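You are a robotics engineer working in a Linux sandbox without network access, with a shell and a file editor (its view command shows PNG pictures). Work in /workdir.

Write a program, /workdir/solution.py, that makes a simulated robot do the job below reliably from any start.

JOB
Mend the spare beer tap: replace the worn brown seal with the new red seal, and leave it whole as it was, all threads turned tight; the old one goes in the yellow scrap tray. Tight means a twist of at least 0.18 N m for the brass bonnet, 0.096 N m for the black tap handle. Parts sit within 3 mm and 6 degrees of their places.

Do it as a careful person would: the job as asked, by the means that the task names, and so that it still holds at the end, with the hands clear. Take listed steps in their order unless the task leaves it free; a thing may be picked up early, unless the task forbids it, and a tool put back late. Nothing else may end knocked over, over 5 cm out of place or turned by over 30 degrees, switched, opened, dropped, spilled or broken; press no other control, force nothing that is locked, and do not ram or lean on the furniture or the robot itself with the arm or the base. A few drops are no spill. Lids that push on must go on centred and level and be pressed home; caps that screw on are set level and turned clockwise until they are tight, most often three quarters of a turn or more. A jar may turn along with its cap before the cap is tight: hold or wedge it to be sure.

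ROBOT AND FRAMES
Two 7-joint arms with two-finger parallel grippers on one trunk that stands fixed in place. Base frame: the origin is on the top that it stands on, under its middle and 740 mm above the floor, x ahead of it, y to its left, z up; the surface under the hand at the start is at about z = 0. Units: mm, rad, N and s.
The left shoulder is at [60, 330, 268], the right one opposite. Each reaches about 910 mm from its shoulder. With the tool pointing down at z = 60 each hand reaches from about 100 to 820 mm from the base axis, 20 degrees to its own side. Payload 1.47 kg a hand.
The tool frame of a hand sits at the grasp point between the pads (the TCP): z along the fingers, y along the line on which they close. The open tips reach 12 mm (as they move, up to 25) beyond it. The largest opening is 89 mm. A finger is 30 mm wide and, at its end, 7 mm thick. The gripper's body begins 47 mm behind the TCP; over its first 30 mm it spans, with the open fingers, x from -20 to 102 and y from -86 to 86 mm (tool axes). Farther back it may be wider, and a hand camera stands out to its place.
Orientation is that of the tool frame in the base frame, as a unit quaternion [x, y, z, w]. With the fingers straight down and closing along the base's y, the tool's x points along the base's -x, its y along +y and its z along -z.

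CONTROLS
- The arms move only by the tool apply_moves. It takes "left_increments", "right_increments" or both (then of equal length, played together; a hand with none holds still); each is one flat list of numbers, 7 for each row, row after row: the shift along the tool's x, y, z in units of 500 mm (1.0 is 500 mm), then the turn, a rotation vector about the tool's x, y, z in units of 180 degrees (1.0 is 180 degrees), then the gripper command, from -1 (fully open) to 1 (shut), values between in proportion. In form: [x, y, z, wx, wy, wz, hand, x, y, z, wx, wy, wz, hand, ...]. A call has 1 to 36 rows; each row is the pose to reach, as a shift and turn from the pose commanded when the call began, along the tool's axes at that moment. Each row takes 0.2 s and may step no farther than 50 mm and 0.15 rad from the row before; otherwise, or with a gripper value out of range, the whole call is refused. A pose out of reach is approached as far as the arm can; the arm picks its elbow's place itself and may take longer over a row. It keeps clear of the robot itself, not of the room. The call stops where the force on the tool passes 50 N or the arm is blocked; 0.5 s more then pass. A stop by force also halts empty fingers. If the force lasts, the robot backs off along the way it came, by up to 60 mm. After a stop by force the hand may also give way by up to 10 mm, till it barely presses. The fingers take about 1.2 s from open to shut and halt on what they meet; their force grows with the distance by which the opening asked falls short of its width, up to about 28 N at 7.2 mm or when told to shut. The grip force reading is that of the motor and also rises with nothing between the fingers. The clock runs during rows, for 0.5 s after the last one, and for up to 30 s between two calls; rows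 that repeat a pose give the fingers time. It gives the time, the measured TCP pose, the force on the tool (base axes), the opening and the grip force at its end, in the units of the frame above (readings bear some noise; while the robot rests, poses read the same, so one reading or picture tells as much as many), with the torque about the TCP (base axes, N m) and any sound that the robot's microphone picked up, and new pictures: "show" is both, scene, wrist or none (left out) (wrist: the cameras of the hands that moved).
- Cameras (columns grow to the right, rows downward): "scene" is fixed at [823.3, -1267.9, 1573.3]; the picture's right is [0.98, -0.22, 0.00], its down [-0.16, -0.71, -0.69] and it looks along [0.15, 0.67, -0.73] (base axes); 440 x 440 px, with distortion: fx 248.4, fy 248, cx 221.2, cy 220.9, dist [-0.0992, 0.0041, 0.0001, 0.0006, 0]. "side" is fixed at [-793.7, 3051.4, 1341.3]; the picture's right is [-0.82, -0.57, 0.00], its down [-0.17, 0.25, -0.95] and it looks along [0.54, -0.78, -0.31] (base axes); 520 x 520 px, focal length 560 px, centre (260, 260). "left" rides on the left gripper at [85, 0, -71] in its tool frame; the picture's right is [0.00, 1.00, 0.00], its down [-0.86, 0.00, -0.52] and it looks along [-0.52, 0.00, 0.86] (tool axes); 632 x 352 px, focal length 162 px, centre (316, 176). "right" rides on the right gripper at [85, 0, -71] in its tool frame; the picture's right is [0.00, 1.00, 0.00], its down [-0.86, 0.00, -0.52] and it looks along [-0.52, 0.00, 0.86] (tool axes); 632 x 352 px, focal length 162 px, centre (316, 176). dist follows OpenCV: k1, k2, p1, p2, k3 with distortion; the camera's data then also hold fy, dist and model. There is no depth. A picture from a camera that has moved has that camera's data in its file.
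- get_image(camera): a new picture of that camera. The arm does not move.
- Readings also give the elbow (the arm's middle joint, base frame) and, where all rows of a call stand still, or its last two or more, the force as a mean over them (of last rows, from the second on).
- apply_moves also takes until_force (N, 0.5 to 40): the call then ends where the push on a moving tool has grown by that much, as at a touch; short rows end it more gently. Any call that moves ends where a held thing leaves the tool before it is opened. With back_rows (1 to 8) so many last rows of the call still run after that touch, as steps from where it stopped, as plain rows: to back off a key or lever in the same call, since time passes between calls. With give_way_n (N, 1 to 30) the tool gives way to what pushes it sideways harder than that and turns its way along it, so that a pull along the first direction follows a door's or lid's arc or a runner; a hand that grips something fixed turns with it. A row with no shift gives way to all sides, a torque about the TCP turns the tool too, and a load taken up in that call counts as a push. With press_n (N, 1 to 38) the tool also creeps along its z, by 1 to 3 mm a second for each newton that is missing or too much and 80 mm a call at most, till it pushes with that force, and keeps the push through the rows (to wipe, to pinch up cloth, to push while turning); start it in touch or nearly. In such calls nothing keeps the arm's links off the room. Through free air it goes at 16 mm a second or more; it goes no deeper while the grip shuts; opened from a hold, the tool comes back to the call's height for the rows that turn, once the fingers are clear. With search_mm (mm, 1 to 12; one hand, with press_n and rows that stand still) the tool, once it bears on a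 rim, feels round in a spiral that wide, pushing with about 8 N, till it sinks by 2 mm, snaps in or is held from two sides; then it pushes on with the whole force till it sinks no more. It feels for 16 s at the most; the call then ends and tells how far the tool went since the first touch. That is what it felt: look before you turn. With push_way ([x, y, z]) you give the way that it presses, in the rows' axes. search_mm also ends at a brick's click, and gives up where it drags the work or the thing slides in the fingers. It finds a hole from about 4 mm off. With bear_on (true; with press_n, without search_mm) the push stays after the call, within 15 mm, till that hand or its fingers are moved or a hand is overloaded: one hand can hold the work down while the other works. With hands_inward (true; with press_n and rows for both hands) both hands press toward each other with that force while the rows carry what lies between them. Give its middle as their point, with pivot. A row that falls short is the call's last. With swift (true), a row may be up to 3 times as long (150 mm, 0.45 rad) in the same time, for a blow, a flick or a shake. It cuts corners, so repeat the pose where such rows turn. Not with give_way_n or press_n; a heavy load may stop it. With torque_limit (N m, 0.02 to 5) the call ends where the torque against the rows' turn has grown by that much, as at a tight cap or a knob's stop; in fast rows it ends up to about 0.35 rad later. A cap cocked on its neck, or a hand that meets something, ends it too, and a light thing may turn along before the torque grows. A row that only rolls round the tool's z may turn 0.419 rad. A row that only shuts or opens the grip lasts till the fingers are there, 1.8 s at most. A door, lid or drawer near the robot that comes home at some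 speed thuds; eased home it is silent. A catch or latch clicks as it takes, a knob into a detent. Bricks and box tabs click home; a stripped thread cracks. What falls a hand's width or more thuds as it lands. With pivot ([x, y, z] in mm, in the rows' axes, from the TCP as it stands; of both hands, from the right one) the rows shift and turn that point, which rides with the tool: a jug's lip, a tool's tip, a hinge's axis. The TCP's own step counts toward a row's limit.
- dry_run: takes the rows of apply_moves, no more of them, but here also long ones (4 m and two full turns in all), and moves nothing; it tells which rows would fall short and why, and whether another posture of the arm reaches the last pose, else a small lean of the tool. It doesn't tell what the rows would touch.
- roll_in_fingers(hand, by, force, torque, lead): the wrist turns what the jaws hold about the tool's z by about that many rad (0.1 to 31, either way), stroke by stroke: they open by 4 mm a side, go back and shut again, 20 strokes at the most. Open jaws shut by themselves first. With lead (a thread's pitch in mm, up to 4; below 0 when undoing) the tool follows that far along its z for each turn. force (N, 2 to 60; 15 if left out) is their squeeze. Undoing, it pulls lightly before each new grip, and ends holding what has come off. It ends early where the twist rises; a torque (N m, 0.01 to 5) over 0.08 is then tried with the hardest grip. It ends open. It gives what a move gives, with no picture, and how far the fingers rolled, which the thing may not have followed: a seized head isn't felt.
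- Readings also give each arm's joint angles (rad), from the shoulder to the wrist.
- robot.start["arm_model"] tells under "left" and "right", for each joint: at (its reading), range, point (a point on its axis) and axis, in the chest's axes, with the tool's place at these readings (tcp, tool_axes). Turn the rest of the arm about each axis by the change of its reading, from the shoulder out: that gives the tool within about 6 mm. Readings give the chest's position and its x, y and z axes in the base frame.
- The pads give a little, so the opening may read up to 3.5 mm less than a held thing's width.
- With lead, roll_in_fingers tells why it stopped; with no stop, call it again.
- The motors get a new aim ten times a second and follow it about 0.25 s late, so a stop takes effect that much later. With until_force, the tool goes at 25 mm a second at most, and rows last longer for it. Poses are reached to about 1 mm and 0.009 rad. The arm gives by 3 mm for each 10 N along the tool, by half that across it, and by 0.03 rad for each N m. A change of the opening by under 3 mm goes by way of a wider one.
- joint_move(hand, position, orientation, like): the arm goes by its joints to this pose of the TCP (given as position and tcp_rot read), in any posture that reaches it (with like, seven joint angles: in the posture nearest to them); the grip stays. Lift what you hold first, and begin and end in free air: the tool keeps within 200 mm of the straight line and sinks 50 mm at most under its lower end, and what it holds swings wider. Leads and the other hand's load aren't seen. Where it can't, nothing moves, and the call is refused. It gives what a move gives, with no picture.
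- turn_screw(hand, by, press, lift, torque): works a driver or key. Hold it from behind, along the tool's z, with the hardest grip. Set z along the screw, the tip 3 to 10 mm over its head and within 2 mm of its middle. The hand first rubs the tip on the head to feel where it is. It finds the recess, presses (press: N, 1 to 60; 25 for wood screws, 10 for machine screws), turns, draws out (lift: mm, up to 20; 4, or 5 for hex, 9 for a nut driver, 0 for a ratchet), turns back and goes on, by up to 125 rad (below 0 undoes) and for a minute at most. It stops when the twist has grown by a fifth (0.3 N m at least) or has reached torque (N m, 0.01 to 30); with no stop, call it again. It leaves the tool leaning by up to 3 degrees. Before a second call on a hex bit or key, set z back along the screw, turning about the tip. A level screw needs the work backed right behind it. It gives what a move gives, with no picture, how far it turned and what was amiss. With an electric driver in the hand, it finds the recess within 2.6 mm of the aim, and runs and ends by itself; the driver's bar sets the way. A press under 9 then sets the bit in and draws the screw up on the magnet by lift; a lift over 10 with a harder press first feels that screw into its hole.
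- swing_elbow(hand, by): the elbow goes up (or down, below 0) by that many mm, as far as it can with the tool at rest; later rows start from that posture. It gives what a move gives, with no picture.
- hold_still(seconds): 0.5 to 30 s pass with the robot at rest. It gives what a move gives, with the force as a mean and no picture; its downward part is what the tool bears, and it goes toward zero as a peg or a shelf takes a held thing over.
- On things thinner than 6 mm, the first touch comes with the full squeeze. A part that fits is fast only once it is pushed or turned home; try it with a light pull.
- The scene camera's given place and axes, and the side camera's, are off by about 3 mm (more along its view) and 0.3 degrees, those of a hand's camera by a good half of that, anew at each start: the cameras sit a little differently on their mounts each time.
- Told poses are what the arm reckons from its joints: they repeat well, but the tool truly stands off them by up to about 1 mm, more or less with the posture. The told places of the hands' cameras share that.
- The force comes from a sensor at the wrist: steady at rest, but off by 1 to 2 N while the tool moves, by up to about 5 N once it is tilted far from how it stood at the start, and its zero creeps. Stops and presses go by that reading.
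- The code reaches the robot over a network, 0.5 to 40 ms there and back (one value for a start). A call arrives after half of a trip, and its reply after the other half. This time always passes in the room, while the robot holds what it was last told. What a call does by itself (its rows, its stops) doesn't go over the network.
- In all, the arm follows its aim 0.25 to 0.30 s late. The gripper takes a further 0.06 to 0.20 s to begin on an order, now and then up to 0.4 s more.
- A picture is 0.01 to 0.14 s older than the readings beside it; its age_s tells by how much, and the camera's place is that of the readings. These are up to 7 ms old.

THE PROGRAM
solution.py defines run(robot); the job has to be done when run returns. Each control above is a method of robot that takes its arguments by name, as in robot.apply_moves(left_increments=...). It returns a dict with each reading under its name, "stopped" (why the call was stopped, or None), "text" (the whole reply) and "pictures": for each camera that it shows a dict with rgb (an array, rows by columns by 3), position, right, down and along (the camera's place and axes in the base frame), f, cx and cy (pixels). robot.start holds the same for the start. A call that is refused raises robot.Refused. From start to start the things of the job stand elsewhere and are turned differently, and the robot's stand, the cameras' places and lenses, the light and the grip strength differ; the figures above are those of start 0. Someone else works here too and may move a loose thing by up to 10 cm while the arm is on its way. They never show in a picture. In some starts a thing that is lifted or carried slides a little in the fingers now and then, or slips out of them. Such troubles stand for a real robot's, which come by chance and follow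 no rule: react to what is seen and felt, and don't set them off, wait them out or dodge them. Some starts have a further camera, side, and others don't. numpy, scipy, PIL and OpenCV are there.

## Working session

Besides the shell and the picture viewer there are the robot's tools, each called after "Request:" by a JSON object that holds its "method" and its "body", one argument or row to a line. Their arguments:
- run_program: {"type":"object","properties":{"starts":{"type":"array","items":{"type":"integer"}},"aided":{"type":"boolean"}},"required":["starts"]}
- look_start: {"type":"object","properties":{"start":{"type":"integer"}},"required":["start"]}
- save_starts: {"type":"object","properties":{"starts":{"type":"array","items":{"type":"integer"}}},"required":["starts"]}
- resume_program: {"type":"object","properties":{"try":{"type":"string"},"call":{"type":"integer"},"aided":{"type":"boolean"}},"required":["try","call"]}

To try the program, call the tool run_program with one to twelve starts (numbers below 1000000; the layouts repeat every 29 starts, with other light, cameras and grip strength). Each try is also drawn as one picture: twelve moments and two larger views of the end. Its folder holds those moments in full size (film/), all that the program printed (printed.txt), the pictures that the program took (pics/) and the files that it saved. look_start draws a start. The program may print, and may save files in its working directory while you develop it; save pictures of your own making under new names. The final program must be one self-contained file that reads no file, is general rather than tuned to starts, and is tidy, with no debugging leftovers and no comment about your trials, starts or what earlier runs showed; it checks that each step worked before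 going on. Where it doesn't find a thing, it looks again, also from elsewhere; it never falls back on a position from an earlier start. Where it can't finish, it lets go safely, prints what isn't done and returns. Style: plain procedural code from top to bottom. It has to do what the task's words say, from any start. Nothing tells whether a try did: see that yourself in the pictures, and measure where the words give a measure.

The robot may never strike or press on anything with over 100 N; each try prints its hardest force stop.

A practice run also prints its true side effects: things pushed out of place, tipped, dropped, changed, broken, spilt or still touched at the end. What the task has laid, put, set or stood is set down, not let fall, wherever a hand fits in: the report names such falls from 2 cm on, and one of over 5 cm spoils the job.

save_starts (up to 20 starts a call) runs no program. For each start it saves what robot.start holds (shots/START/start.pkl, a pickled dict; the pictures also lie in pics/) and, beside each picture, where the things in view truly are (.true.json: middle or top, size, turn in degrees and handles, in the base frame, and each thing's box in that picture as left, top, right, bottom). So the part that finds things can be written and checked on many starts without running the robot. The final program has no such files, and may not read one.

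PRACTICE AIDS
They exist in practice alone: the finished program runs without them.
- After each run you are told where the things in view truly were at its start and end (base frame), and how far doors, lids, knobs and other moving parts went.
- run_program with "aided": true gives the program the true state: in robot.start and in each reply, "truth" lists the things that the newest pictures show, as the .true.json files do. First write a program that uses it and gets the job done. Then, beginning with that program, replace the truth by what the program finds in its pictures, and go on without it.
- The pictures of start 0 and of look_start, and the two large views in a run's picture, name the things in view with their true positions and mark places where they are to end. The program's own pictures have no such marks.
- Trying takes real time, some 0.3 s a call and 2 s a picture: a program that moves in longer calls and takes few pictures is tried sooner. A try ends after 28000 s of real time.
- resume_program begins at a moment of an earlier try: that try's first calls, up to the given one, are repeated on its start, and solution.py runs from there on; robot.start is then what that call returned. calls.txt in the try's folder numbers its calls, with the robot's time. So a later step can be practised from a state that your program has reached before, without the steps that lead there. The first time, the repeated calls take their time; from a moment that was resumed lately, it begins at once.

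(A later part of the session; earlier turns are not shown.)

```bash
cd /workdir && ls && wc -l src/* && cat src/10_head.py src/20_arm.py
```

```text
dev
pics
runs
shots
solution.py
src
src_aided_backup
start0
view
   71 src/10_head.py
  253 src/20_arm.py
  110 src/30_see.py
   72 src/35_fit.py
  183 src/40_map.py
  189 src/50_find.py
  399 src/70_work.py
 1277 total
"""Mend the spare beer tap.

The tap's stem carries, from the bottom up, a seal, a white washer, the brass
bonnet and the black handle. One hand takes them off and stands them on the
table, lays the worn seal in the scrap tray, and builds the stack up again on
the new seal. Lengths are in mm, angles in rad, places in the base frame.
"""
from collections import namedtuple
from itertools import islice
from types import SimpleNamespace

import cv2
import numpy as np
from scipy import ndimage, optimize
from scipy.spatial.transform import Rotation

HANDS = ("right", "left")
UP = np.array([0.0, 0.0, 1.0])
FULL_OPENING = 88.7
FINGER_REACH = 25.0         # from the TCP to the finger tips
FINGER_ROOM = 13.0          # the jaws open this much wider than a part
TIP_CLEARANCE = 1.6         # of the finger tips over the table
TRAVEL_HEIGHT = 290.0
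LEANS = (0.0, 0.35, -0.35, 0.6, -0.6, 0.75, -0.82, -0.97)    # below 0, the hand's camera is uppermost
LONGEST_SLIDE = 7.0         # of a part that the fingers still hold

PITCH = 1.5                 # of both threads
THREAD_LENGTH = 4.5
STROKE = np.radians(285)    # one turn of the wrist between two grips
STEM_TOP = 147.0
PLATE_TOP = 5.0
TRAY_SIZE = (120.0, 90.0, 26.0)
TRAY_FLOOR = 4.0

# grip: height of the TCP over the part's foot; waist: where along it a toppled part is gripped;
# seat: height of its foot on the tap; perches: heights at which it may rest loosely on the stem;
# twist: what makes its thread tight (N m); outline: (height, radius) from the foot up;
# likeness: the least share of that outline that a picture must show.
RING = dict(width=22.0, height=8.0, bore=5.4, grip=26.6, waist=4.0, likeness=0.75, outline=[(0, 11.2), (8, 11.2)])
PARTS = {
    "handle": dict(width=26.7, height=96.0, bore=0.0, grip=78.0, waist=66.0, likeness=0.62,
                   seat=138.0, perches=[142.5], twist=0.096,
                   outline=[(15, 8.5), (28, 8.5), (57, 12.3), (74, 13.2), (86, 12.6), (93.4, 10.5)]),
    "bonnet": dict(width=33.0, height=27.0, bore=6.0, grip=30.0, waist=14.0, likeness=0.75,
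                   seat=100.8, perches=[123.0, 105.5], twist=0.18,
                   outline=[(0, 16.3), (20.4, 16.6), (27.5, 13.4)]),
    "washer": dict(RING, seat=116.0, perches=[138.0, 127.0, 116.0]),
    "worn seal": dict(RING, seat=108.0, perches=[138.0, 123.0, 108.0]),
    "new seal": dict(RING, seat=108.0, perches=[138.0, 123.0, 108.0]),
}

CELL = 4.0                  # of the map of the table
MAP_X = np.arange(0.0, 720.0, CELL)
MAP_Y = np.arange(-900.0, 900.0, CELL)
MAP_LEVELS = np.array([0.0, 12.0, 21.0, 30.0, 50.0, 70.0, 100.0, 140.0, 190.0])
TALLEST = 270.0
LOW_THINGS = {"table": 0.0, "new seal": 8.0, "peg board": 20.0, "tray": TRAY_SIZE[2]}

Pose = namedtuple("Pose", "foot upward")    # of a part: the middle of its underside, and its axis

job = SimpleNamespace()     # all that is known of the robot and the table


class Unfinished(Exception):
    """The job cannot go on."""


class Setback(Exception):
    """A step went wrong in a way that allows another try."""


# ---------------------------------------------------------------- the arms

def first(items):
    return items[0]


def at_height(place, height):
    return np.array([place[0], place[1], height], float)


def apart(one, another):
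    """Distance as seen from above."""
    return np.linalg.norm(np.asarray(one)[..., :2] - np.asarray(another)[..., :2], axis=-1)


def wrapped(angle):
    return (angle + np.pi) % (2 * np.pi) - np.pi


def pointing(yaw, lean=0.0):
    """Fingers down, leant about the line on which they close, then turned about the vertical."""
    return Rotation.from_euler("ZY", [yaw, np.pi - lean])


def heading(direction):
    return np.arctan2(direction[1], direction[0])


def compass(count):
    """So many level directions, evenly spread."""
    angles = np.linspace(0, 2 * np.pi, count, endpoint=False)
    return np.c_[np.cos(angles), np.sin(angles), np.zeros(count)]


def other(hand):
    return HANDS[1 - HANDS.index(hand)]


def shoulder(hand):
    return job.arms[hand]["point"][0]


def easy_yaw(hand, place):
    """The yaw at which the wrist is in the middle of its range."""
    return heading(shoulder(hand)[:2] - place[:2])


def arm_chain(hand, joints):
    """Tool position and axes, and each joint's point and axis, at these joint angles."""
    arm = job.arms[hand]
    turn, shift = np.eye(3), job.chest
    points, axes = [], []
    for point, axis, change in zip(arm["point"], arm["axis"], joints - arm["at"]):
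        points.append(turn @ point + shift)
        axes.append(turn @ axis)
        step = cv2.Rodrigues(axes[-1] * change)[0]
        turn, shift = step @ turn, step @ (shift - points[-1]) + points[-1]
    return turn @ arm["tcp"] + shift, turn @ arm["tool_axes"].T, np.array(points), np.array(axes)


def posture(hand, position, rotation):
    """Elbow-up joint angles for a pose, well within the joints' ranges, or None."""
    arm = job.arms[hand]
    joints = np.array([heading(position - shoulder(hand)) * arm["axis"][0][2], -0.1, 0, 2.2, 0, 1.04, 0])
    moving = [0, 1, 3, 4, 5, 6]
    for _ in range(30):
        tcp, tool_axes, points, axes = arm_chain(hand, joints)
        turn = Rotation.from_matrix(rotation.as_matrix() @ tool_axes.T).as_rotvec()
        miss = np.r_[(position - tcp) / 300, turn]
        if np.abs(miss).max() < 2e-3:
            joints[6] = wrapped(joints[6])
            spare = np.minimum(joints - arm["range"][:, 0], arm["range"][:, 1] - joints)
            easy = spare.min() > 0.1 and spare[6] > 0.3 and joints[3] > 0.8 and joints[5] > 0.15
            return joints if easy else None
        jacobian = np.c_[np.cross(axes, tcp - points) / 300, axes][moving].T
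        step = np.linalg.solve(jacobian.T @ jacobian + 1e-3 * np.eye(6), jacobian.T @ miss)
        joints[moving] += step / max(1.0, np.abs(step[:5]).max() / 0.3)
    return None


def measured(hand):
    return np.array(job.reading[hand + "_position"], float), Rotation.from_quat(job.reading[hand + "_tcp_rot"])


def tcp_height(hand):
    return job.reading[hand + "_position"][2]


def opening(hand):
    return job.reading[hand + "_opening"]


def check_outcome(trouble):
    """Raise a Setback if the carried part has left the fingers, or the last move met with this trouble."""
    if trouble:
        job.reading = job.robot.hold_still(seconds=1.0)
    load = job.load
    if load and opening(load.hand) < load.width - 6:
        job.load = None
        job.places[load.part] = Pose(at_height(measured(load.hand)[0], 0), UP)
        job.missing.add(load.part)
        job.dropped.add(load.part)
        raise Setback(f"the {load.part} slipped out of the fingers")
    if trouble:
        raise Setback(trouble)


def rolled_since(rotation, hand):
    """How far the hand has rolled clockwise from this orientation."""
    return ((rotation.inv() * measured(hand)[1]).as_rotvec()[2] + 0.5) % (2 * np.pi) - 0.5


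def move(hand, position=None, roll=0.0, pace=40.0, roll_pace=0.145, rest=0, **options):
    """Go straight to a position while rolling about the tool's z, by so much a row.

    Returns whether a limit among the options (until_force, torque_limit) ended the move.
    """
    start, rotation = job.aims[hand]
    way = np.zeros(3) if position is None else position - start
    steps = int(np.clip(np.ceil(max(np.linalg.norm(way) / pace, abs(roll) / roll_pace)), 1, 36 - rest))
    whole = np.r_[rotation.inv().apply(way) / 500, 0, 0, roll / np.pi]
    shares = np.minimum(np.arange(1, steps + rest + 1) / steps, 1)
    rows = np.c_[np.outer(shares, whole), np.full(len(shares), job.grips[hand])]
    job.reading = job.robot.apply_moves(**{hand + "_increments": rows.ravel().tolist()}, **options)

    stop = job.reading["stopped"] or ""
    touched, twisted = "as much as was asked" in stop, "torque grew" in stop
    trouble = "" if touched or twisted else stop
    if "out of reach" in job.reading["text"]:
        trouble = f"the {hand} hand could not reach"
    if touched:
        way = way * ((measured(hand)[0] - start) @ way) / max(way @ way, 1e-9)
    if twisted:
        way, roll = way * rolled_since(rotation, hand) / roll, rolled_since(rotation, hand)
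    turned = rotation * Rotation.from_rotvec(roll * UP)
    pivot = options.get("pivot", np.zeros(3))
    job.aims[hand] = measured(hand) if trouble else (start + way + rotation.apply(pivot) - turned.apply(pivot), turned)
    check_outcome(trouble)
    return touched or twisted


def move_to_height(hand, height, **how):
    return move(hand, at_height(job.aims[hand][0], height), **how)


def rise(hand, by, **how):
    return move(hand, job.aims[hand][0] + by * UP, **how)


def lower_load(height):
    """Lower the carrying hand till its load rests on something. Returns how far over this height that is."""
    hand, over = job.load.hand, np.inf
    while move_to_height(hand, height - 8, pace=1.3, until_force=3):
        before, over = over, tcp_height(hand) - height
        if over < 1.5 or before - over < 0.7:
            break
        rise(hand, 1.5)
    return tcp_height(hand) - height


def set_jaws(hand, width):
    job.grips[hand] = float(np.clip(1 - 2 * width / FULL_OPENING, -1, 1))
    move(hand)
    if opening(hand) < width - 2:
        move(hand, rest=2)


def shut_on(hand, part):
    """Shut the jaws and tell whether they met something as wide as this part."""
    width = PARTS[part]["width"]
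    set_jaws(hand, 0)
    if opening(hand) > width + 2:
        move(hand, rest=2)
    return width - 3.5 < opening(hand) < width + 2


def hold(hand, part, pose):
    """Note that the hand has gripped a part at this pose, and how the part lies in the tool frame."""
    position, rotation = job.aims[hand]
    job.load = SimpleNamespace(hand=hand, part=part, width=opening(hand),
                               foot=rotation.inv().apply(pose.foot - position), upward=rotation.inv().apply(pose.upward))
    job.places.pop(part, None)
    job.missing.discard(part)


def release(hand):
    job.load = None
    if job.grips[hand] == 1:
        set_jaws(hand, opening(hand) + FINGER_ROOM)


def withdraw(hand):
    """Back out the way the hand came, then go up to the height for travelling."""
    if hand in job.ways_out:
        move(hand, job.ways_out.pop(hand), pace=20)
    if job.aims[hand][0][2] < TRAVEL_HEIGHT - 5:
        move_to_height(hand, TRAVEL_HEIGHT, pace=30)


def swing_to(hand, position, rotation):
    """Go by the joints to a pose high over the table. Returns whether the arm could."""
    joints = posture(hand, position, rotation)
    if joints is None:
        return False
    withdraw(hand)
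    try:
        job.reading = job.robot.joint_move(hand=hand, position=position.tolist(),
                                           orientation=rotation.as_quat().tolist(), like=joints.tolist())
    except job.robot.Refused:
        return False
    job.aims[hand] = measured(hand) if job.reading["stopped"] else (position, rotation)
    check_outcome(job.reading["stopped"])
    return True


def stand_aside(hand):
    """Take a hand out of the other one's way, to its own side."""
    for reach in (420, 320):
        place = at_height(shoulder(hand) + [100, np.sign(shoulder(hand)[1]) * reach, 0], 400)
        if hand not in job.aside and swing_to(hand, place, pointing(easy_yaw(hand, place))):
            job.aside.add(hand)


def lead_in(position, rotation):
    """The point from which the hand goes along its fingers to a low position."""
    return position - 90 * rotation.apply(UP)


def travel(hand, place, rotation):
    """Go over the table to above a place. Returns whether the arm could."""
    stand_aside(other(hand))
    job.aside.discard(hand)
    return swing_to(hand, at_height(place, max(place[2], TRAVEL_HEIGHT)), rotation)


def in_reach(hand, waypoints):
    start, rotation = job.aims[hand]
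    rows = [np.r_[rotation.inv().apply(point - start) / 500, 0, 0, 0, job.grips[hand]] for point in waypoints]
    return "every row is in reach" in job.robot.dry_run(**{hand + "_increments": np.ravel(rows).tolist()})["text"]


def approach(hand, position, rotation, short):
    """Come to so far short of a pose on the table, minding a touch. Returns whether the way was free."""
    entry = lead_in(position, rotation)
    if not (travel(hand, entry, rotation) and in_reach(hand, [entry, position, entry, job.aims[hand][0]])):
        return False
    move_to_height(hand, max(entry[2], 150), pace=30)
    if move(hand, entry, pace=5, until_force=4):
        return False
    job.ways_out[hand] = entry
    return not move(hand, position - short * rotation.apply(UP), pace=5, rest=1, until_force=4)
```

```bash
cd /workdir && cat src/70_work.py
```

```text
# ---------------------------------------------------------------- parts on the table

def hand_for(part):
    """The hand that is to bring a part from the table to where it belongs."""
    return nearer_hand(job.tray.middle) if part == "worn seal" else job.hand


def set_down(foot, ground):
    """Stand the carried part on a bare place of the table or the tray. Returns whether that could be done."""
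    load = job.load
    hand, part = load.hand, load.part

    def position_for(rotation):
        position = foot - rotation.apply(load.foot)
        return at_height(position, max(position[2], foot[2] + tip_drop(rotation)))

    for _, position, rotation in islice(ways_to_reach(part, foot, [hand], [standing_lean(load.upward)], position_for), 3):
        over = position + 14 * UP
        if not approach(hand, over, rotation, 45):
            continue
        if ground_share(look(hand), foot, (6, 12, 18), ground) < 0.75:
            return False
        if move(hand, over, pace=5, rest=1, until_force=4) or not -6 < lower_load(position[2]) < LONGEST_SLIDE:
            return False
        release(hand)
        job.places[part] = Pose(foot, UP)
        move(hand, job.aims[hand][0] - 55 * rotation.apply(UP), pace=12, rest=1)
        return True
    return False


def check_standing(hand, part):
    """Make sure that a part which the hand has just let go of stands where it was put."""
    pose = spot_part([look(hand)], part)
    if pose is None or apart(pose.foot, job.places[part].foot) > 25 or pose.upward[2] < 0.5:
        job.dropped.add(part)
        raise Setback(f"the {part} does not stand where it was put")
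    job.places[part] = pose


def stand_on_table():
    hand, part = job.load.hand, job.load.part
    if not any(set_down(spot, "table") for spot in islice(free_spots(part, {hand, hand_for(part)}), 20)):
        raise Unfinished(f"there is no free spot for the {part}")
    check_standing(hand, part)


def lay_in_tray():
    hand, part = job.load.hand, job.load.part
    if not set_down(job.tray.middle, "tray"):
        job.tray = search("scrap tray", spot_tray, job.tray.middle)
        if not set_down(job.tray.middle, "tray"):
            raise Setback(f"the {hand} hand could not get into the scrap tray")
    check_standing(hand, part)


def missed(hand, part, words):
    """Note that the hand has come for a part in vain, so that it is looked for again and tried from another side."""
    job.misses.append((part, waist_of(part, job.places[part]), job.aims[hand][1]))
    job.missing.add(part)
    return Setback(words)


def come_near(part):
    """Bring whichever hand has room for it, open, to a little short of a part on the table. Returns that hand."""
    pose = job.places[part]
    place = waist_of(part, pose)
    yaws = None if pose.upward[2] > 0.5 else heading(pose.upward) + np.array([0, np.pi])
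    for hand, position, rotation in ways_to_reach(part, place, [hand_for(part), other(hand_for(part))], LEANS,
                                                  lambda rotation: grip_position(part, pose, rotation), yaws):
        if all((rotation * tried.inv()).magnitude() > 0.3 for tried in misses_at(part, place)):
            withdraw(hand)
            set_jaws(hand, PARTS[part]["width"] + FINGER_ROOM)
            if approach(hand, position, rotation, 60):
                return hand
    raise missed(job.hand, part, f"no hand could get at the {part}")


def pick_up(part):
    """Take a part from the table, looking at it twice more on the way down."""
    shape = PARTS[part]
    if part in job.missing:
        find_part(part)
    hand = come_near(part)
    rotation = job.aims[hand][1]
    fingers = rotation.apply(UP)
    for _ in range(2):
        pose = spot_part([look(hand)], part)
        if pose is None:
            raise missed(hand, part, f"the {part} is not to be seen where it was")
        last, job.places[part] = job.places[part], pose
        position = grip_position(part, pose, rotation)
        if position is None or apart(waist_of(part, pose), waist_of(part, last)) > 12:
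            raise Setback(f"the {part} does not lie as it was last seen")
        plain = pose.upward[2] > 0.5 and fingers[2] < -0.99
        short = shape["height"] - shape["grip"] + FINGER_REACH + 6 if plain else 45
        if move(hand, position - short * fingers, pace=5, rest=1, until_force=4):
            raise missed(hand, part, f"the hand met something on its way to the {part}")
    if move(hand, position, pace=2, rest=1, until_force=2.5):
        if np.linalg.norm(job.aims[hand][0] - position) > 4:
            raise missed(hand, part, f"the fingers met something beside the {part}")
        rise(hand, 0.8)
    if not shut_on(hand, part):
        raise missed(hand, part, f"the fingers missed the {part}")
    hold(hand, part, pose)
    move(hand, position - 30 * fingers, pace=8)


def check_tray():
    """Make sure that the worn seal lies in the scrap tray."""
    job.tray = search("scrap tray", spot_tray, job.tray.middle)
    find_part("worn seal")
    if tray_depth(job.places["worn seal"].foot) < 5:
        pick_up("worn seal")
        lay_in_tray()


# ---------------------------------------------------------------- parts on the tap

def go_over_tap(height, turn):
    """Bring the working hand down the stem's axis to a height, turned clockwise from the wrist's middle."""
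    hand = job.hand
    if not travel(hand, at_height(job.axis, height), pointing(easy_yaw(hand, job.axis))):
        raise Unfinished("the tap is out of reach")
    if turn:
        move(hand, roll=turn, roll_pace=0.3)
    move_to_height(hand, height, pace=25, rest=1)


def side_on_turn():
    """The least turn from the wrist's middle at which the fingers stand to either side of the tap's body."""
    return wrapped(2 * (easy_yaw(job.hand, job.axis) - heading(job.to_column))) / 2


def lower_round(part, height, turn=0.0):
    """Lower the open fingers round a part whose foot is at this height on the stem."""
    hand, shape = job.hand, PARTS[part]
    withdraw(hand)
    set_jaws(hand, shape["width"] + FINGER_ROOM)
    go_over_tap(height + shape["height"] + FINGER_REACH + 25, turn)
    if move_to_height(hand, height + shape["grip"], pace=4, rest=1, until_force=4):
        raise Setback(f"the fingers met something on their way round the {part}")


def grip_anew(part, roll):
    """Open, roll the wrist about the stem's axis and grip the part on the tap again."""
    hand = job.hand
    release(hand)
    if apart(job.aims[hand][0], job.axis) > 0.05:
        move(hand, at_height(job.axis, job.aims[hand][0][2]))
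    if roll:
        move(hand, roll=roll, roll_pace=0.4)
    if not shut_on(hand, part):
        raise Setback(f"the fingers missed the {part}")


def feel_axis():
    """Find the stem's axis by feel: gripping the screwed-on handle draws the hand to its middle."""
    lower_round("handle", PARTS["handle"]["seat"])
    closings, offsets = [], []
    for roll in (0, np.pi / 2, -np.pi, np.pi / 2):
        grip_anew("handle", roll)
        position, rotation = measured(job.hand)
        closings.append(rotation.apply([0, 1, 0])[:2])
        offsets.append(closings[-1] @ position[:2])
        job.axis = job.axis + np.linalg.lstsq(closings, offsets - np.dot(closings, job.axis), rcond=0.1)[0]


def align_camera(hand):
    """Learn how the camera sits on a hand, and the exact axis, from six views of the screwed-on bonnet."""
    pose = Pose(at_height(job.axis, PARTS["bonnet"]["seat"]), UP)
    if not travel(hand, pose.foot, pointing(easy_yaw(hand, job.axis) + 2.1)):
        return
    set_jaws(hand, 60)
    equations, errors = [0.1 * np.eye(3, 5)], [np.zeros(3)]
    for height, roll in ((215, 0), (215, 2.1), (215, 2.1), (155, 0), (155, -2.1), (155, -2.1)):
        move_to_height(hand, height, roll=roll, pace=15, roll_pace=0.4, rest=1)
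        view = look(hand)
        ray = pose.foot + 22 * UP - view.position
        seeming_shift = (np.outer(ray / ray[2], UP) - np.eye(3))[:2] @ view.tool[1].as_matrix()
        equations.append(np.c_[seeming_shift, np.eye(2)])
        errors.append(best_fit(edge_match, view, "bonnet", pose, 8, (0.5, 0.1))[1].foot[:2] - job.axis)
    equations, errors = np.concatenate(equations), np.concatenate(errors)
    fit = optimize.least_squares(lambda guess: equations @ guess - errors, np.zeros(5), loss="soft_l1", f_scale=0.3)
    print(hand, fit.x, fit.fun)
    if np.median(np.abs(fit.fun)) > 0.6:
        raise Setback("the views of the bonnet do not agree")
    job.camera_shifts[hand] += fit.x[:3]
    if hand == job.hand:
        job.axis = job.axis + fit.x[3:]


def align_cameras():
    align_camera(other(job.hand))
    align_camera(job.hand)


def comes_away():
    """Pull lightly at what the working hand grips. If it is fast, ease off again."""
    hand = job.hand
    before = tcp_height(hand)
    rise(hand, 3.0, pace=1.5, rest=1)
    if tcp_height(hand) - before > 1.6:
        return True
    rise(hand, -3.0)
    return False


def unscrew(part):
    lower_round(part, PARTS[part]["seat"])
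    for stroke in range(9):
        grip_anew(part, STROKE if stroke else STROKE / 2)
        rise(job.hand, PITCH * STROKE / (2 * np.pi), roll=-STROKE)
        if comes_away():
            return
    raise Unfinished(f"the {part} does not come off")


def lift_off_stem(part):
    """Draw the gripped part up and off the stem."""
    hand, shape = job.hand, PARTS[part]
    hold(hand, part, Pose(job.aims[hand][0] - shape["grip"] * UP, UP))
    job.on_tap.discard(part)
    if all(move_to_height(hand, STEM_TOP + shape["grip"] + 12, pace=3, until_force=10) for _ in range(4)):
        release(hand)
        job.on_tap.add(part)
        raise Setback(f"the {part} sticks on the stem")


def take_off(part):
    """Take the topmost part off the tap."""
    if "twist" in PARTS[part]:
        unscrew(part)
    else:
        lower_round(part, PARTS[part]["seat"], side_on_turn())
        grip_anew(part, 0)
    lift_off_stem(part)


def regain_from_stem(part):
    """Feel whether a dropped part has come down on the stem, and take it if so."""
    for height in PARTS[part]["perches"]:
        lower_round(part, height, side_on_turn())
        if shut_on(job.hand, part):
            lift_off_stem(part)
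            return True
        release(job.hand)
    return False


def lower_onto_stem(height):
    """Lower the carried part over the stem till its foot rests at this height, feeling round where it catches."""
    hand, part = job.hand, job.load.part
    start, rotation = job.aims[hand]
    for nudge in [(0, 0), (1.2, 0), (-1.2, 0), (0, 1.2), (0, -1.2), (2.4, 0), (-2.4, 0)]:
        move(hand, at_height(start + rotation.apply([*nudge, 0]), job.aims[hand][0][2]))
        if -4 < lower_load(height + PARTS[part]["grip"]) < LONGEST_SLIDE:
            return
        rise(hand, 1.5)
    lift_off_stem(part)
    raise Setback(f"the {part} does not go down the stem")


def tighten(part):
    """Turn a seated part on in small steps till the wrist, at rest, feels it bear twice the twist asked for."""
    hand, twist = job.hand, PARTS[part]["twist"]
    zero = job.reading[hand + "_moment"][2]
    borne = [0.0]
    while len(borne) < 50 and sum(torque > 2 * twist for torque in borne) < 2:
        move(hand, roll=0.04 if borne[-1] < 1.2 * twist else 0.015 if borne[-1] < 2 * twist else 0.0)
        borne.append(job.reading[hand + "_moment"][2] - zero)
    if sorted(borne)[-2] < 1.2 * twist:
        raise Setback(f"the {part} does not get tight")


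def screw_on(part):
    """Screw the carried part home from the mouth of its thread."""
    hand = job.hand
    turns = 0.0
    rise(hand, -1.2)
    for _ in range(8):
        position, rotation = job.aims[hand]
        pivot = rotation.inv().apply(at_height(job.axis, position[2]) - position)
        seated = rise(hand, -PITCH * STROKE / (2 * np.pi), roll=STROKE, pivot=pivot.tolist(),
                      torque_limit=0.85 * PARTS[part]["twist"])
        stroke = rolled_since(rotation, hand)
        turns += stroke / (2 * np.pi)
        if job.load:
            rise(hand, 1.2)
            if comes_away():
                lift_off_stem(part)
                raise Setback(f"the {part}'s thread did not take")
            job.on_tap.add(part)
        grip_anew(part, -stroke)
        if seated and turns > THREAD_LENGTH / PITCH - 0.5:
            return tighten(part)
    raise Setback(f"the {part} does not screw home")


def put_on():
    """Put the carried part on the tap."""
    hand, part = job.load.hand, job.load.part
    shape = PARTS[part]
    if hand != job.hand or job.load.upward[2] > -0.99:
        raise Setback(f"the {part} needs a better grip for the tap")
    threaded = "twist" in shape
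    go_over_tap(STEM_TOP + shape["grip"] + 25, -STROKE / 2 if threaded else side_on_turn())
    move_to_height(hand, STEM_TOP + shape["grip"] + 8, pace=4, until_force=3)
    lower_onto_stem(shape["seat"] + THREAD_LENGTH * threaded)
    if threaded:
        screw_on(part)
    release(hand)
    job.on_tap.add(part)
    rise(hand, 45, pace=12)


# ---------------------------------------------------------------- the job

def carry(part, deliver):
    """Get a part from wherever it is and deliver it."""
    if part in job.on_tap:
        take_off(part)
    elif not (part in job.missing & job.dropped and regain_from_stem(part)):
        pick_up(part)
    deliver()


def free_hands():
    """Stand a carried part on the table, let go of anything else and draw both hands up."""
    if job.load:
        stand_on_table()
    for hand in HANDS:
        release(hand)
        withdraw(hand)


def clear_hands():
    for hand in HANDS:
        stand_aside(hand)


def persist(step, *arguments):
    """Do a step, beginning it again with free hands after each setback."""
    for _ in range(16):
        try:
            free_hands()
            return step(*arguments)
        except (Setback, job.robot.Refused) as setback:
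            print(f"Trying again: {setback}.")
    raise Unfinished("there were too many setbacks")


def begin(robot):
    job.robot, job.reading = robot, robot.start
    job.arms = {hand: {key: np.array(value) for key, value in robot.start["arm_model"][hand].items()}
                for hand in HANDS}
    job.chest = np.array(robot.start["chest position"], float)
    job.aims = {hand: measured(hand) for hand in HANDS}     # the poses last commanded
    job.grips = {hand: float(np.clip(1 - 2 * opening(hand) / FULL_OPENING, -1, 1)) for hand in HANDS}
    job.ways_out = {}           # where a hand that is down at the table came in
    job.aside = set()           # hands that stand out of the way
    job.load = None             # the part that is being carried
    job.camera_shifts = {hand: np.zeros(3) for hand in HANDS}
    job.table_colours = {}
    job.heights = np.full((len(MAP_X), len(MAP_Y)), TALLEST)
    job.on_tap = {"worn seal", "washer", "bonnet", "handle"}
    job.places = {}             # the last known poses of the parts that lie about
    job.missing = set()         # parts that have to be looked for
    job.dropped = set()         # parts that may have toppled
    job.misses = []


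def run(robot):
    begin(robot)
    steps = [
        ("find the tap, the scrap tray and the new seal", survey),
        ("feel for the tap's axis", feel_axis),
        ("take off the handle", carry, "handle", stand_on_table),
        ("align the hands' cameras", align_cameras),
        ("take off the bonnet", carry, "bonnet", stand_on_table),
        ("take off the washer", carry, "washer", stand_on_table),
        ("lay the worn seal in the scrap tray", carry, "worn seal", lay_in_tray),
        ("put on the new seal", carry, "new seal", put_on),
        ("put the washer back", carry, "washer", put_on),
        ("screw the bonnet tight", carry, "bonnet", put_on),
        ("screw the handle tight", carry, "handle", put_on),
        ("check that the worn seal is in the scrap tray", check_tray),
    ]
    try:
        while steps:
            persist(*steps[0][1:])
            steps.pop(0)
        print("The tap is mended.")
    except Unfinished as reason:
        print(f"Stopped, because {reason}. Not done: {'; '.join(step[0] for step in steps)}.")
    try:
        persist(clear_hands)
    except Unfinished as reason:
        print(f"The hands are not clear, because {reason}.")
```

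```bash
cd /workdir && cat src/30_see.py src/35_fit.py src/40_map.py
```

```text
# ---------------------------------------------------------------- pictures

def project(view, points):
    """Column and row of base-frame points; far outside the picture for points behind the camera."""
    local = (np.asarray(points, float) - view.position) @ view.axes.T
    depth = local[..., 2:]
    return np.where(depth > 1, view.centre + view.focal * local[..., :2] / np.maximum(depth, 1), -1e4)


def on_plane(view, pixels, height):
    """Where the rays through these pixels meet a level plane."""
    flat = (np.asarray(pixels, float) - view.centre) / view.focal
    rays = flat @ view.axes[:2] + view.axes[2]
    return view.position + rays * (height - view.position[2]) / np.minimum(rays[..., 2:], -1e-3)


def marked(mask, pixels):
    """The mask's value at these pixels; False outside the picture."""
    columns, rows = np.moveaxis(np.rint(pixels).astype(int), -1, 0)
    inside = (columns >= 0) & (columns < mask.shape[1]) & (rows >= 0) & (rows < mask.shape[0])
    return inside & mask[np.where(inside, rows, 0), np.where(inside, columns, 0)]


def gripper_boxes(width):
    """The gripper at this opening as boxes in the tool frame: fingers, knuckles and body."""
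    half = width / 2
    reach = FINGER_REACH - 13 * (width / FULL_OPENING) ** 3
    boxes = []
    for side in (1, -1):
        boxes += [((-15, 15), (side * half, side * (half + 7)), (reach - 15, reach)),
                  ((-15, 15), (side * half, side * (half + 13)), (reach - 36, reach - 15)),
                  ((-17, 17), (side * half, side * (half + 27)), (reach - 52, reach - 36)),
                  ((-19, 19), (side * min(half, 20), side * (half + 42)), (-47, reach - 52))]
    return boxes + [((-20, 20), (-half - 48, half + 48), (-77, -47)), ((-38, 38), (-66, 66), (-150, -77))]


def unhidden(view, hand):
    """Mask of the pixels that the hand's own gripper leaves free."""
    position, rotation = measured(hand)
    mask = np.ones(view.rgb.shape[:2], np.uint8)
    for box in gripper_boxes(opening(hand))[:-1]:
        corners = np.array(np.meshgrid(*box), float).reshape(3, -1).T
        pixels = project(view, position + rotation.apply(corners))
        cv2.fillConvexPoly(mask, cv2.convexHull(pixels.astype(np.int32)), 0)
    mask[int(project(view, position + rotation.apply([38, 0, -52]))[1]):] = 0
    return ndimage.binary_erosion(mask, iterations=2, border_value=1)


def make_view(hand, picture):
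    """A hand camera's picture, with its colours reckoned against those of the table top.

    light is the log of the brightness; red and blue are those channels' logs over the green one's.
    """
    view = SimpleNamespace(rgb=picture["rgb"], tool=measured(hand), masks={})
    view.axes = np.array([picture["right"], picture["down"], picture["along"]], float)
    view.position = np.array(picture["position"], float) + view.tool[1].apply(job.camera_shifts[hand])
    view.focal = np.array([picture["f"], picture.get("fy", picture["f"])])
    view.centre = np.array([picture["cx"], picture["cy"]]) - 0.5
    if picture.get("dist") is not None:
        lens = np.array([[view.focal[0], 0, view.centre[0]], [0, view.focal[1], view.centre[1]], [0, 0, 1]])
        view.rgb = cv2.undistort(view.rgb, lens, np.array(picture["dist"], float))
    view.free = unhidden(view, hand)

    view.tones = cv2.GaussianBlur(view.rgb.astype(np.float32), (0, 0), 0.6)
    logs = np.log(view.tones + 8)
    colours = np.dstack([logs[..., 1], logs[..., 0] - logs[..., 1], logs[..., 2] - logs[..., 1]])
    grid = np.mgrid[100:460:6, -300:300:6, 0:1].reshape(3, -1).T + [0, view.position[1], 0]
    pixels = project(view, grid)
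    columns, rows = np.rint(pixels[marked(view.free, pixels)]).astype(int).T
    samples = colours[rows, columns]
    if hand in job.table_colours:
        samples = samples[np.abs(samples - job.table_colours[hand])[:, 1:].max(axis=1) < 0.1]
    if len(samples) > 100:
        job.table_colours[hand] = np.median(samples, axis=0)
    table_colour = job.table_colours.get(hand, np.median(colours[view.free], axis=0))
    view.light, view.red, view.blue = np.moveaxis(colours - table_colour, -1, 0)
    return view


def look(hand):
    return make_view(hand, job.robot.get_image(camera=hand)["pictures"][hand])


def coloured_like(view, thing):
    """Mask of the pixels that have this thing's colour."""
    if thing in view.masks:
        return view.masks[thing]
    light, red, blue = view.light, view.red, view.blue
    if thing == "table":
        mask = (light > -0.75) & (red > -0.08) & (red < 0.07) & (np.abs(blue) < 0.14)
    elif thing == "tray":
        mask = (blue < -0.4) & (red < 0.06) & (red > -0.15)
    elif thing == "peg board":
        mask = (light > -0.9) & (red > 0.06) & (red < 0.22) & (np.abs(blue) < 0.14)
    elif thing == "black":
        mask = (light < -0.7) & (red < 0.06) & (blue > -0.03)
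    elif thing == "handle":
        mask = (light < -0.55 + np.maximum(blue, 0)) & (red < 0.09) & (blue > -0.14)
    elif thing == "bonnet":
        mask = (blue < -0.16) & (red > -0.15 * blue - 0.03) & (red < 0.45)
    elif thing == "washer":
        mask = (light > -0.55) & (blue - red > 0.27) & (red < -0.05)
    elif thing == "worn seal":
        mask = (light < -0.55) & (red > -0.05) & (red < 0.33) & (blue > -0.3)
        mask &= ndimage.binary_dilation(mask & (red > 0) & (blue + red > 0.11), iterations=4)
    else:
        mask = (red > 0.3) & (blue > -0.1)
    return view.masks.setdefault(thing, mask & view.free)


# ---------------------------------------------------------------- fitting a part's shape to a picture

def visible_edges(part, pose, eye):
    """The curves that a part shows to an eye: its outline first, then the rim and the hole of its top."""
    shape = PARTS[part]
    heights, radii = np.array(shape["outline"], float).T
    top, bore = heights[-1], shape["bore"]
    level = (eye - pose.foot) @ pose.upward
    toward = eye - pose.foot - level * pose.upward
    distance = np.linalg.norm(toward)
    slopes = np.diff(radii) / np.diff(heights)
    grazing = np.arccos(np.clip((radii[:-1] + slopes * (level - heights[:-1])) / distance, -1, 1))
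    angles = np.r_[np.pi * (level < heights[0]), grazing.repeat(2), np.pi * (level > top)]
    half = np.c_[heights.repeat(2), radii.repeat(2), angles]
    paths = [np.r_[half[::-1] * [1, 1, -1], half]]
    if bore and level > top:
        paths += [np.array([(top, radii[-1], -grazing[-1]), (top, radii[-1], grazing[-1])]),
                  np.array([(top, bore, -np.pi), (top, bore, np.pi)])]
        through = np.arccos(min(top * distance / level / (2 * bore), 1))
        if through:
            paths.append(np.array([(0, bore, np.pi - through), (0, bore, np.pi + through)]))
    frame = np.array([toward / distance, np.cross(pose.upward, toward) / distance, pose.upward])
    curves = []
    for path in paths:
        steps = np.diff(path, axis=0)
        along = np.r_[0, np.cumsum(np.hypot(steps[:, 0], steps[:, 1]) + path[1:, 1] * np.abs(steps[:, 2]))]
        stations = np.linspace(0, along[-1], int(along[-1]) + 2)
        height, radius, angle = (np.interp(stations, along, values) for values in path.T)
        curves.append(pose.foot + np.c_[radius * np.cos(angle), radius * np.sin(angle), height] @ frame)
    return curves


def either_side(view, curves, shifts, gap):
    """For each shift of the curves, the pixels that lie so far inside and outside them, where they are in sight."""
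    points = np.concatenate(curves)
    normals = np.concatenate([np.gradient(project(view, curve), axis=0)[:, ::-1] * [1, -1] for curve in curves])
    normals /= np.linalg.norm(normals, axis=1, keepdims=True) + 1e-9
    shown = marked(view.free, project(view, points))
    pixels = project(view, points[shown] + shifts[:, None])
    return pixels + gap * normals[shown], pixels - gap * normals[shown]


def colour_match(view, part, pose, shifts):
    """For each shift of a part, the share of its outline that has the part's colour inside and another outside."""
    outline = visible_edges(part, pose, view.position)[0]
    depth = max((pose.foot - view.position) @ view.axes[2], 50)
    gap = max(0.1 * PARTS[part]["width"] * view.focal[0] / depth, 1.4)
    inside, outside = either_side(view, [outline], shifts, gap)
    mask = coloured_like(view, part)
    return (marked(mask, inside) & ~marked(mask, outside)).sum(axis=1) / max(inside.shape[1], 0.8 * len(outline))


def edge_match(view, part, pose, shifts):
    """For each shift of a part, how sharply the picture changes across the part's edges."""
    sides = either_side(view, visible_edges(part, pose, view.position), shifts, 0.7)
    if not sides[0].size:
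        return np.zeros(len(shifts))
    inside, outside = (cv2.remap(view.tones, pixels.astype(np.float32), None, cv2.INTER_CUBIC,
                                 borderMode=cv2.BORDER_REPLICATE) for pixels in sides)
    return np.sqrt(np.linalg.norm(inside - outside, axis=-1)).mean(axis=1)


def best_fit(match, view, part, pose, span, steps):
    """Slide a part about on its level, within span and in ever finer steps. Returns the best match and its pose."""
    for step in steps:
        ticks = np.arange(-span, span + step / 2, step)
        shifts = np.array(np.meshgrid(ticks, ticks, [0.0])).reshape(3, -1).T
        scores = match(view, part, pose, shifts)
        pose, span = Pose(pose.foot + shifts[scores == scores.max()].mean(axis=0), pose.upward), step
    return scores.max(), pose


# ---------------------------------------------------------------- room to move

def map_cells():
    return np.stack(np.meshgrid(MAP_X, MAP_Y, indexing="ij"), axis=-1)


def cell_of(points):
    return (np.clip(np.rint((points[..., 0] - MAP_X[0]) / CELL).astype(int), 0, len(MAP_X) - 1),
            np.clip(np.rint((points[..., 1] - MAP_Y[0]) / CELL).astype(int), 0, len(MAP_Y) - 1))


def add_to_map(view):
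    """Lower the map of heights wherever this view sees past a point to the table or to something known to be low."""
    cells = map_cells()
    near = apart(cells, view.position) < 1.4 * view.position[2]
    for level in MAP_LEVELS[MAP_LEVELS < view.position[2] - 60]:
        lower = np.any([coloured_like(view, thing) for thing, top in LOW_THINGS.items() if top <= level], axis=0)
        open_cells = near & (job.heights > level)
        pixels = project(view, np.c_[cells[open_cells], np.full(open_cells.sum(), level)])
        job.heights[open_cells] = np.where(marked(ndimage.median_filter(lower, 3), pixels), level, job.heights[open_cells])


def tray_depth(points):
    """How far points lie within the tray's rim, as seen from above; below 0 outside it."""
    across = np.abs((points[..., :2] - job.tray.middle[:2]) @ job.tray.axes.T)
    return (np.array(TRAY_SIZE[:2]) / 2 - across).min(axis=-1)


def plate_depth(points):
    """How far points lie within the edge of the tap's foot plate; below 0 outside it."""
    axes = np.array([job.to_column, job.to_column[::-1] * [-1, 1]])
    return 45 - np.abs((points[..., :2] - job.axis - 65 * job.to_column) @ axes.T).max(axis=-1)


def floor_under(place):
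    return TRAY_FLOOR if tray_depth(place) > 0 else PLATE_TOP if plate_depth(place) > 0 else 0.0


def rods(skip):
    """The tap, the tray's walls and the loose parts, but for one, as rods: (one end, other end, radius)."""
    def point(back, height):
        return at_height(job.axis + back * job.to_column, height)

    found = [(point(65, 0), point(65, 100), 24), (point(38, 90), point(45, 90), 21),     # column and flange
             (point(45, 90), point(-20, 90), 13), (point(0, 97), point(0, 112), 18),    # body
             (point(-25, 88), point(-42, 70), 8), (point(-42, 70), point(-47, 36), 7),  # spout
             (point(0, 112), point(0, STEM_TOP), 6)]
    if "handle" in job.on_tap:
        found.append((point(0, STEM_TOP), point(0, 226), 15))
    corners = job.tray.middle[:2] + np.array([(1, 1), (1, -1), (-1, -1), (-1, 1)]) * TRAY_SIZE[:2] / 2 @ job.tray.axes
    found += [(at_height(corners[side - 1], height), at_height(corners[side], height), 4)
              for side in range(4) for height in (8, 22)]
    for part, (foot, upward) in job.places.items():
        if part != skip:
            radius = PARTS[part]["width"] / 2 + (12 if part == "handle" else 2)
            found.append((foot - 4 * upward, foot + (PARTS[part]["height"] - 8) * upward, radius))
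    return found


def room_finder(part):
    """A function that tells how much room there is round points, with this part left out."""
    cells = map_cells()
    ceiling = np.where(apart(cells, job.axis - 15 * job.to_column) < 45, MAP_LEVELS[1], TALLEST)
    ceiling[plate_depth(cells) > -13] = MAP_LEVELS[1]
    ceiling[tray_depth(cells) > -8] = 0
    heights = np.where(plate_depth(cells) > 0, MAP_LEVELS[1], np.minimum(job.heights, ceiling))
    if part in job.places:
        heights[apart(cells, waist_of(part, job.places[part])) < PARTS[part]["width"] / 2 + 10] = 0
    distances = np.array([ndimage.distance_transform_edt(heights <= level) - ndimage.distance_transform_edt(heights > level)
                          for level in MAP_LEVELS])
    distances = CELL * (distances - np.sign(distances) / 2)
    obstacles = rods(part)

    def room(points):
        level = np.maximum(np.searchsorted(MAP_LEVELS, points[..., 2], "right") - 1, 0)
        least = np.where(points[..., 2] > TALLEST, 1e3, distances[(level, *cell_of(points))])
        for start, end, radius in obstacles:
            share = np.clip((points - start) @ (end - start) / ((end - start) @ (end - start)), 0, 1)
            nearest = start + share[..., None] * (end - start)
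            least = np.minimum(least, np.linalg.norm(points - nearest, axis=-1) - radius)
        return least

    return room


def hand_points(width):
    """Points all through the gripper, its camera and the wrist, in the tool frame."""
    boxes = gripper_boxes(width) + [((20, 70), (-42, 42), (-115, -47)), ((70, 104), (-42, 42), (-115, -66)),
                                    ((-48, 48), (-48, 48), (-290, -150))]
    clouds = []
    for box in boxes:
        spacing = 7 if box[2][1] > -20 else 17
        ticks = [np.linspace(low, high, int(abs(high - low) / spacing) + 2) for low, high in box]
        clouds.append(np.array(np.meshgrid(*ticks)).reshape(3, -1).T)
    return np.concatenate(clouds)


def room_for_hand(room, cloud, position, rotation):
    """The least room round the hand at a pose and on its way there."""
    points, entry = rotation.apply(cloud), lead_in(position, rotation)
    return min(room(points + station).min() for station in [*np.linspace(position, entry, 4), entry + 40 * UP])


def waist_of(part, pose):
    return pose.foot + PARTS[part]["waist"] * pose.upward


def tip_drop(rotation):
    """How far the lowest corner of the finger tips lies under the TCP."""
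    across, _, fingers = rotation.as_matrix().T
    return 15 * abs(across[2]) - FINGER_REACH * fingers[2]


def standing_lean(upward):
    """The lean at which a part stands upright that has this axis in the tool frame."""
    return np.arctan2(-upward[0], -upward[2])


def grip_position(part, pose, rotation):
    """Where the TCP must be to grip a part so that it can be stood up, or None.

    A leaning hand takes the part with the lower corner of its pads.
    """
    upward = rotation.inv().apply(pose.upward)
    if abs(upward[1]) > 0.3 or not min(LEANS) - 0.05 < standing_lean(upward) < max(LEANS) + 0.05:
        return None
    across, _, fingers = rotation.as_matrix().T
    pinch = (FINGER_REACH - 4) * fingers - 10 * np.sign(round(across[2], 1)) * across
    if pose.upward[2] > 0.5:
        tips = pose.foot[2] + PARTS[part]["grip"] - FINGER_REACH
    else:
        tips = pose.foot[2] - PARTS[part]["width"] / 2 + TIP_CLEARANCE
    return at_height(waist_of(part, pose) - pinch, tips + tip_drop(rotation))


def ways_to_reach(part, place, hands, leans, position_for, yaws=None):
    """(hand, position, rotation) with room and reach for handling a part at a place, the best first."""
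    room, cloud = room_finder(part), hand_points(PARTS[part]["width"] + FINGER_ROOM)
    cramped = []
    for size in sorted({abs(lean) for lean in leans}):
        for hand in hands:
            ways = []
            for lean in [lean for lean in leans if abs(lean) == size]:
                for yaw in np.radians(np.arange(0, 360, 15)) if yaws is None else yaws:
                    rotation = pointing(yaw, lean)
                    position = position_for(rotation)
                    if position is not None:
                        spare = room_for_hand(room, cloud, position, rotation)
                        merit = min(spare, 25) - 2 * abs(wrapped(yaw - easy_yaw(hand, place)))
                        ways.append((merit, spare, position, rotation))
            for _, spare, position, rotation in sorted(ways, key=lambda way: -way[0]):
                if spare > -4 and posture(hand, position, rotation) is not None:
                    if spare > 5:
                        yield hand, position, rotation
                    else:
                        cramped.append((-spare, hand, position, rotation))
    for way in sorted(cramped, key=first):
        yield way[1:]


def free_spots(part, hands):
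    """Bare places near the tap where these hands can stand a part, the best first."""
    room = room_finder(part)
    offsets = np.mgrid[-240:241:20, -300:301:20, 0:1].reshape(3, -1).T
    spots = at_height(job.axis, 0) + offsets
    merit = (np.minimum(room(spots + UP), 55) + 0.6 * np.minimum(room(spots + 80 * UP), 120)
             - 0.1 * apart(spots, job.axis) - 0.3 * np.maximum(220 - spots[:, 0], 0)
             - 0.4 * np.maximum(300 - apart(spots, shoulder(other(job.hand))), 0))
    if part == "handle":
        for place in [job.tray.middle, *(pose.foot for pose in job.places.values())]:
            merit += 0.5 * np.minimum(apart(spots, place), 170)
        for share in (0.2, 0.4, 0.6, 0.8):
            merit -= 4 * np.maximum(35 - room(at_height(job.axis, 200) + share * offsets), 0)
    merit[(room(spots + UP) < 30) | (tray_depth(spots) > -30)] = -np.inf
    while merit.max() > -np.inf:
        spot = spots[merit.argmax()]
        merit[merit.argmax()] = -np.inf
        if all(posture(hand, spot + shift + RING["grip"] * UP, pointing(easy_yaw(hand, spot))) is not None
               for hand in hands for shift in ([20, 20, 0], [20, -20, 0], [-20, 20, 0], [-20, -20, 0])):
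            merit[apart(spots, spot) < 45] = -np.inf
            yield spot
```

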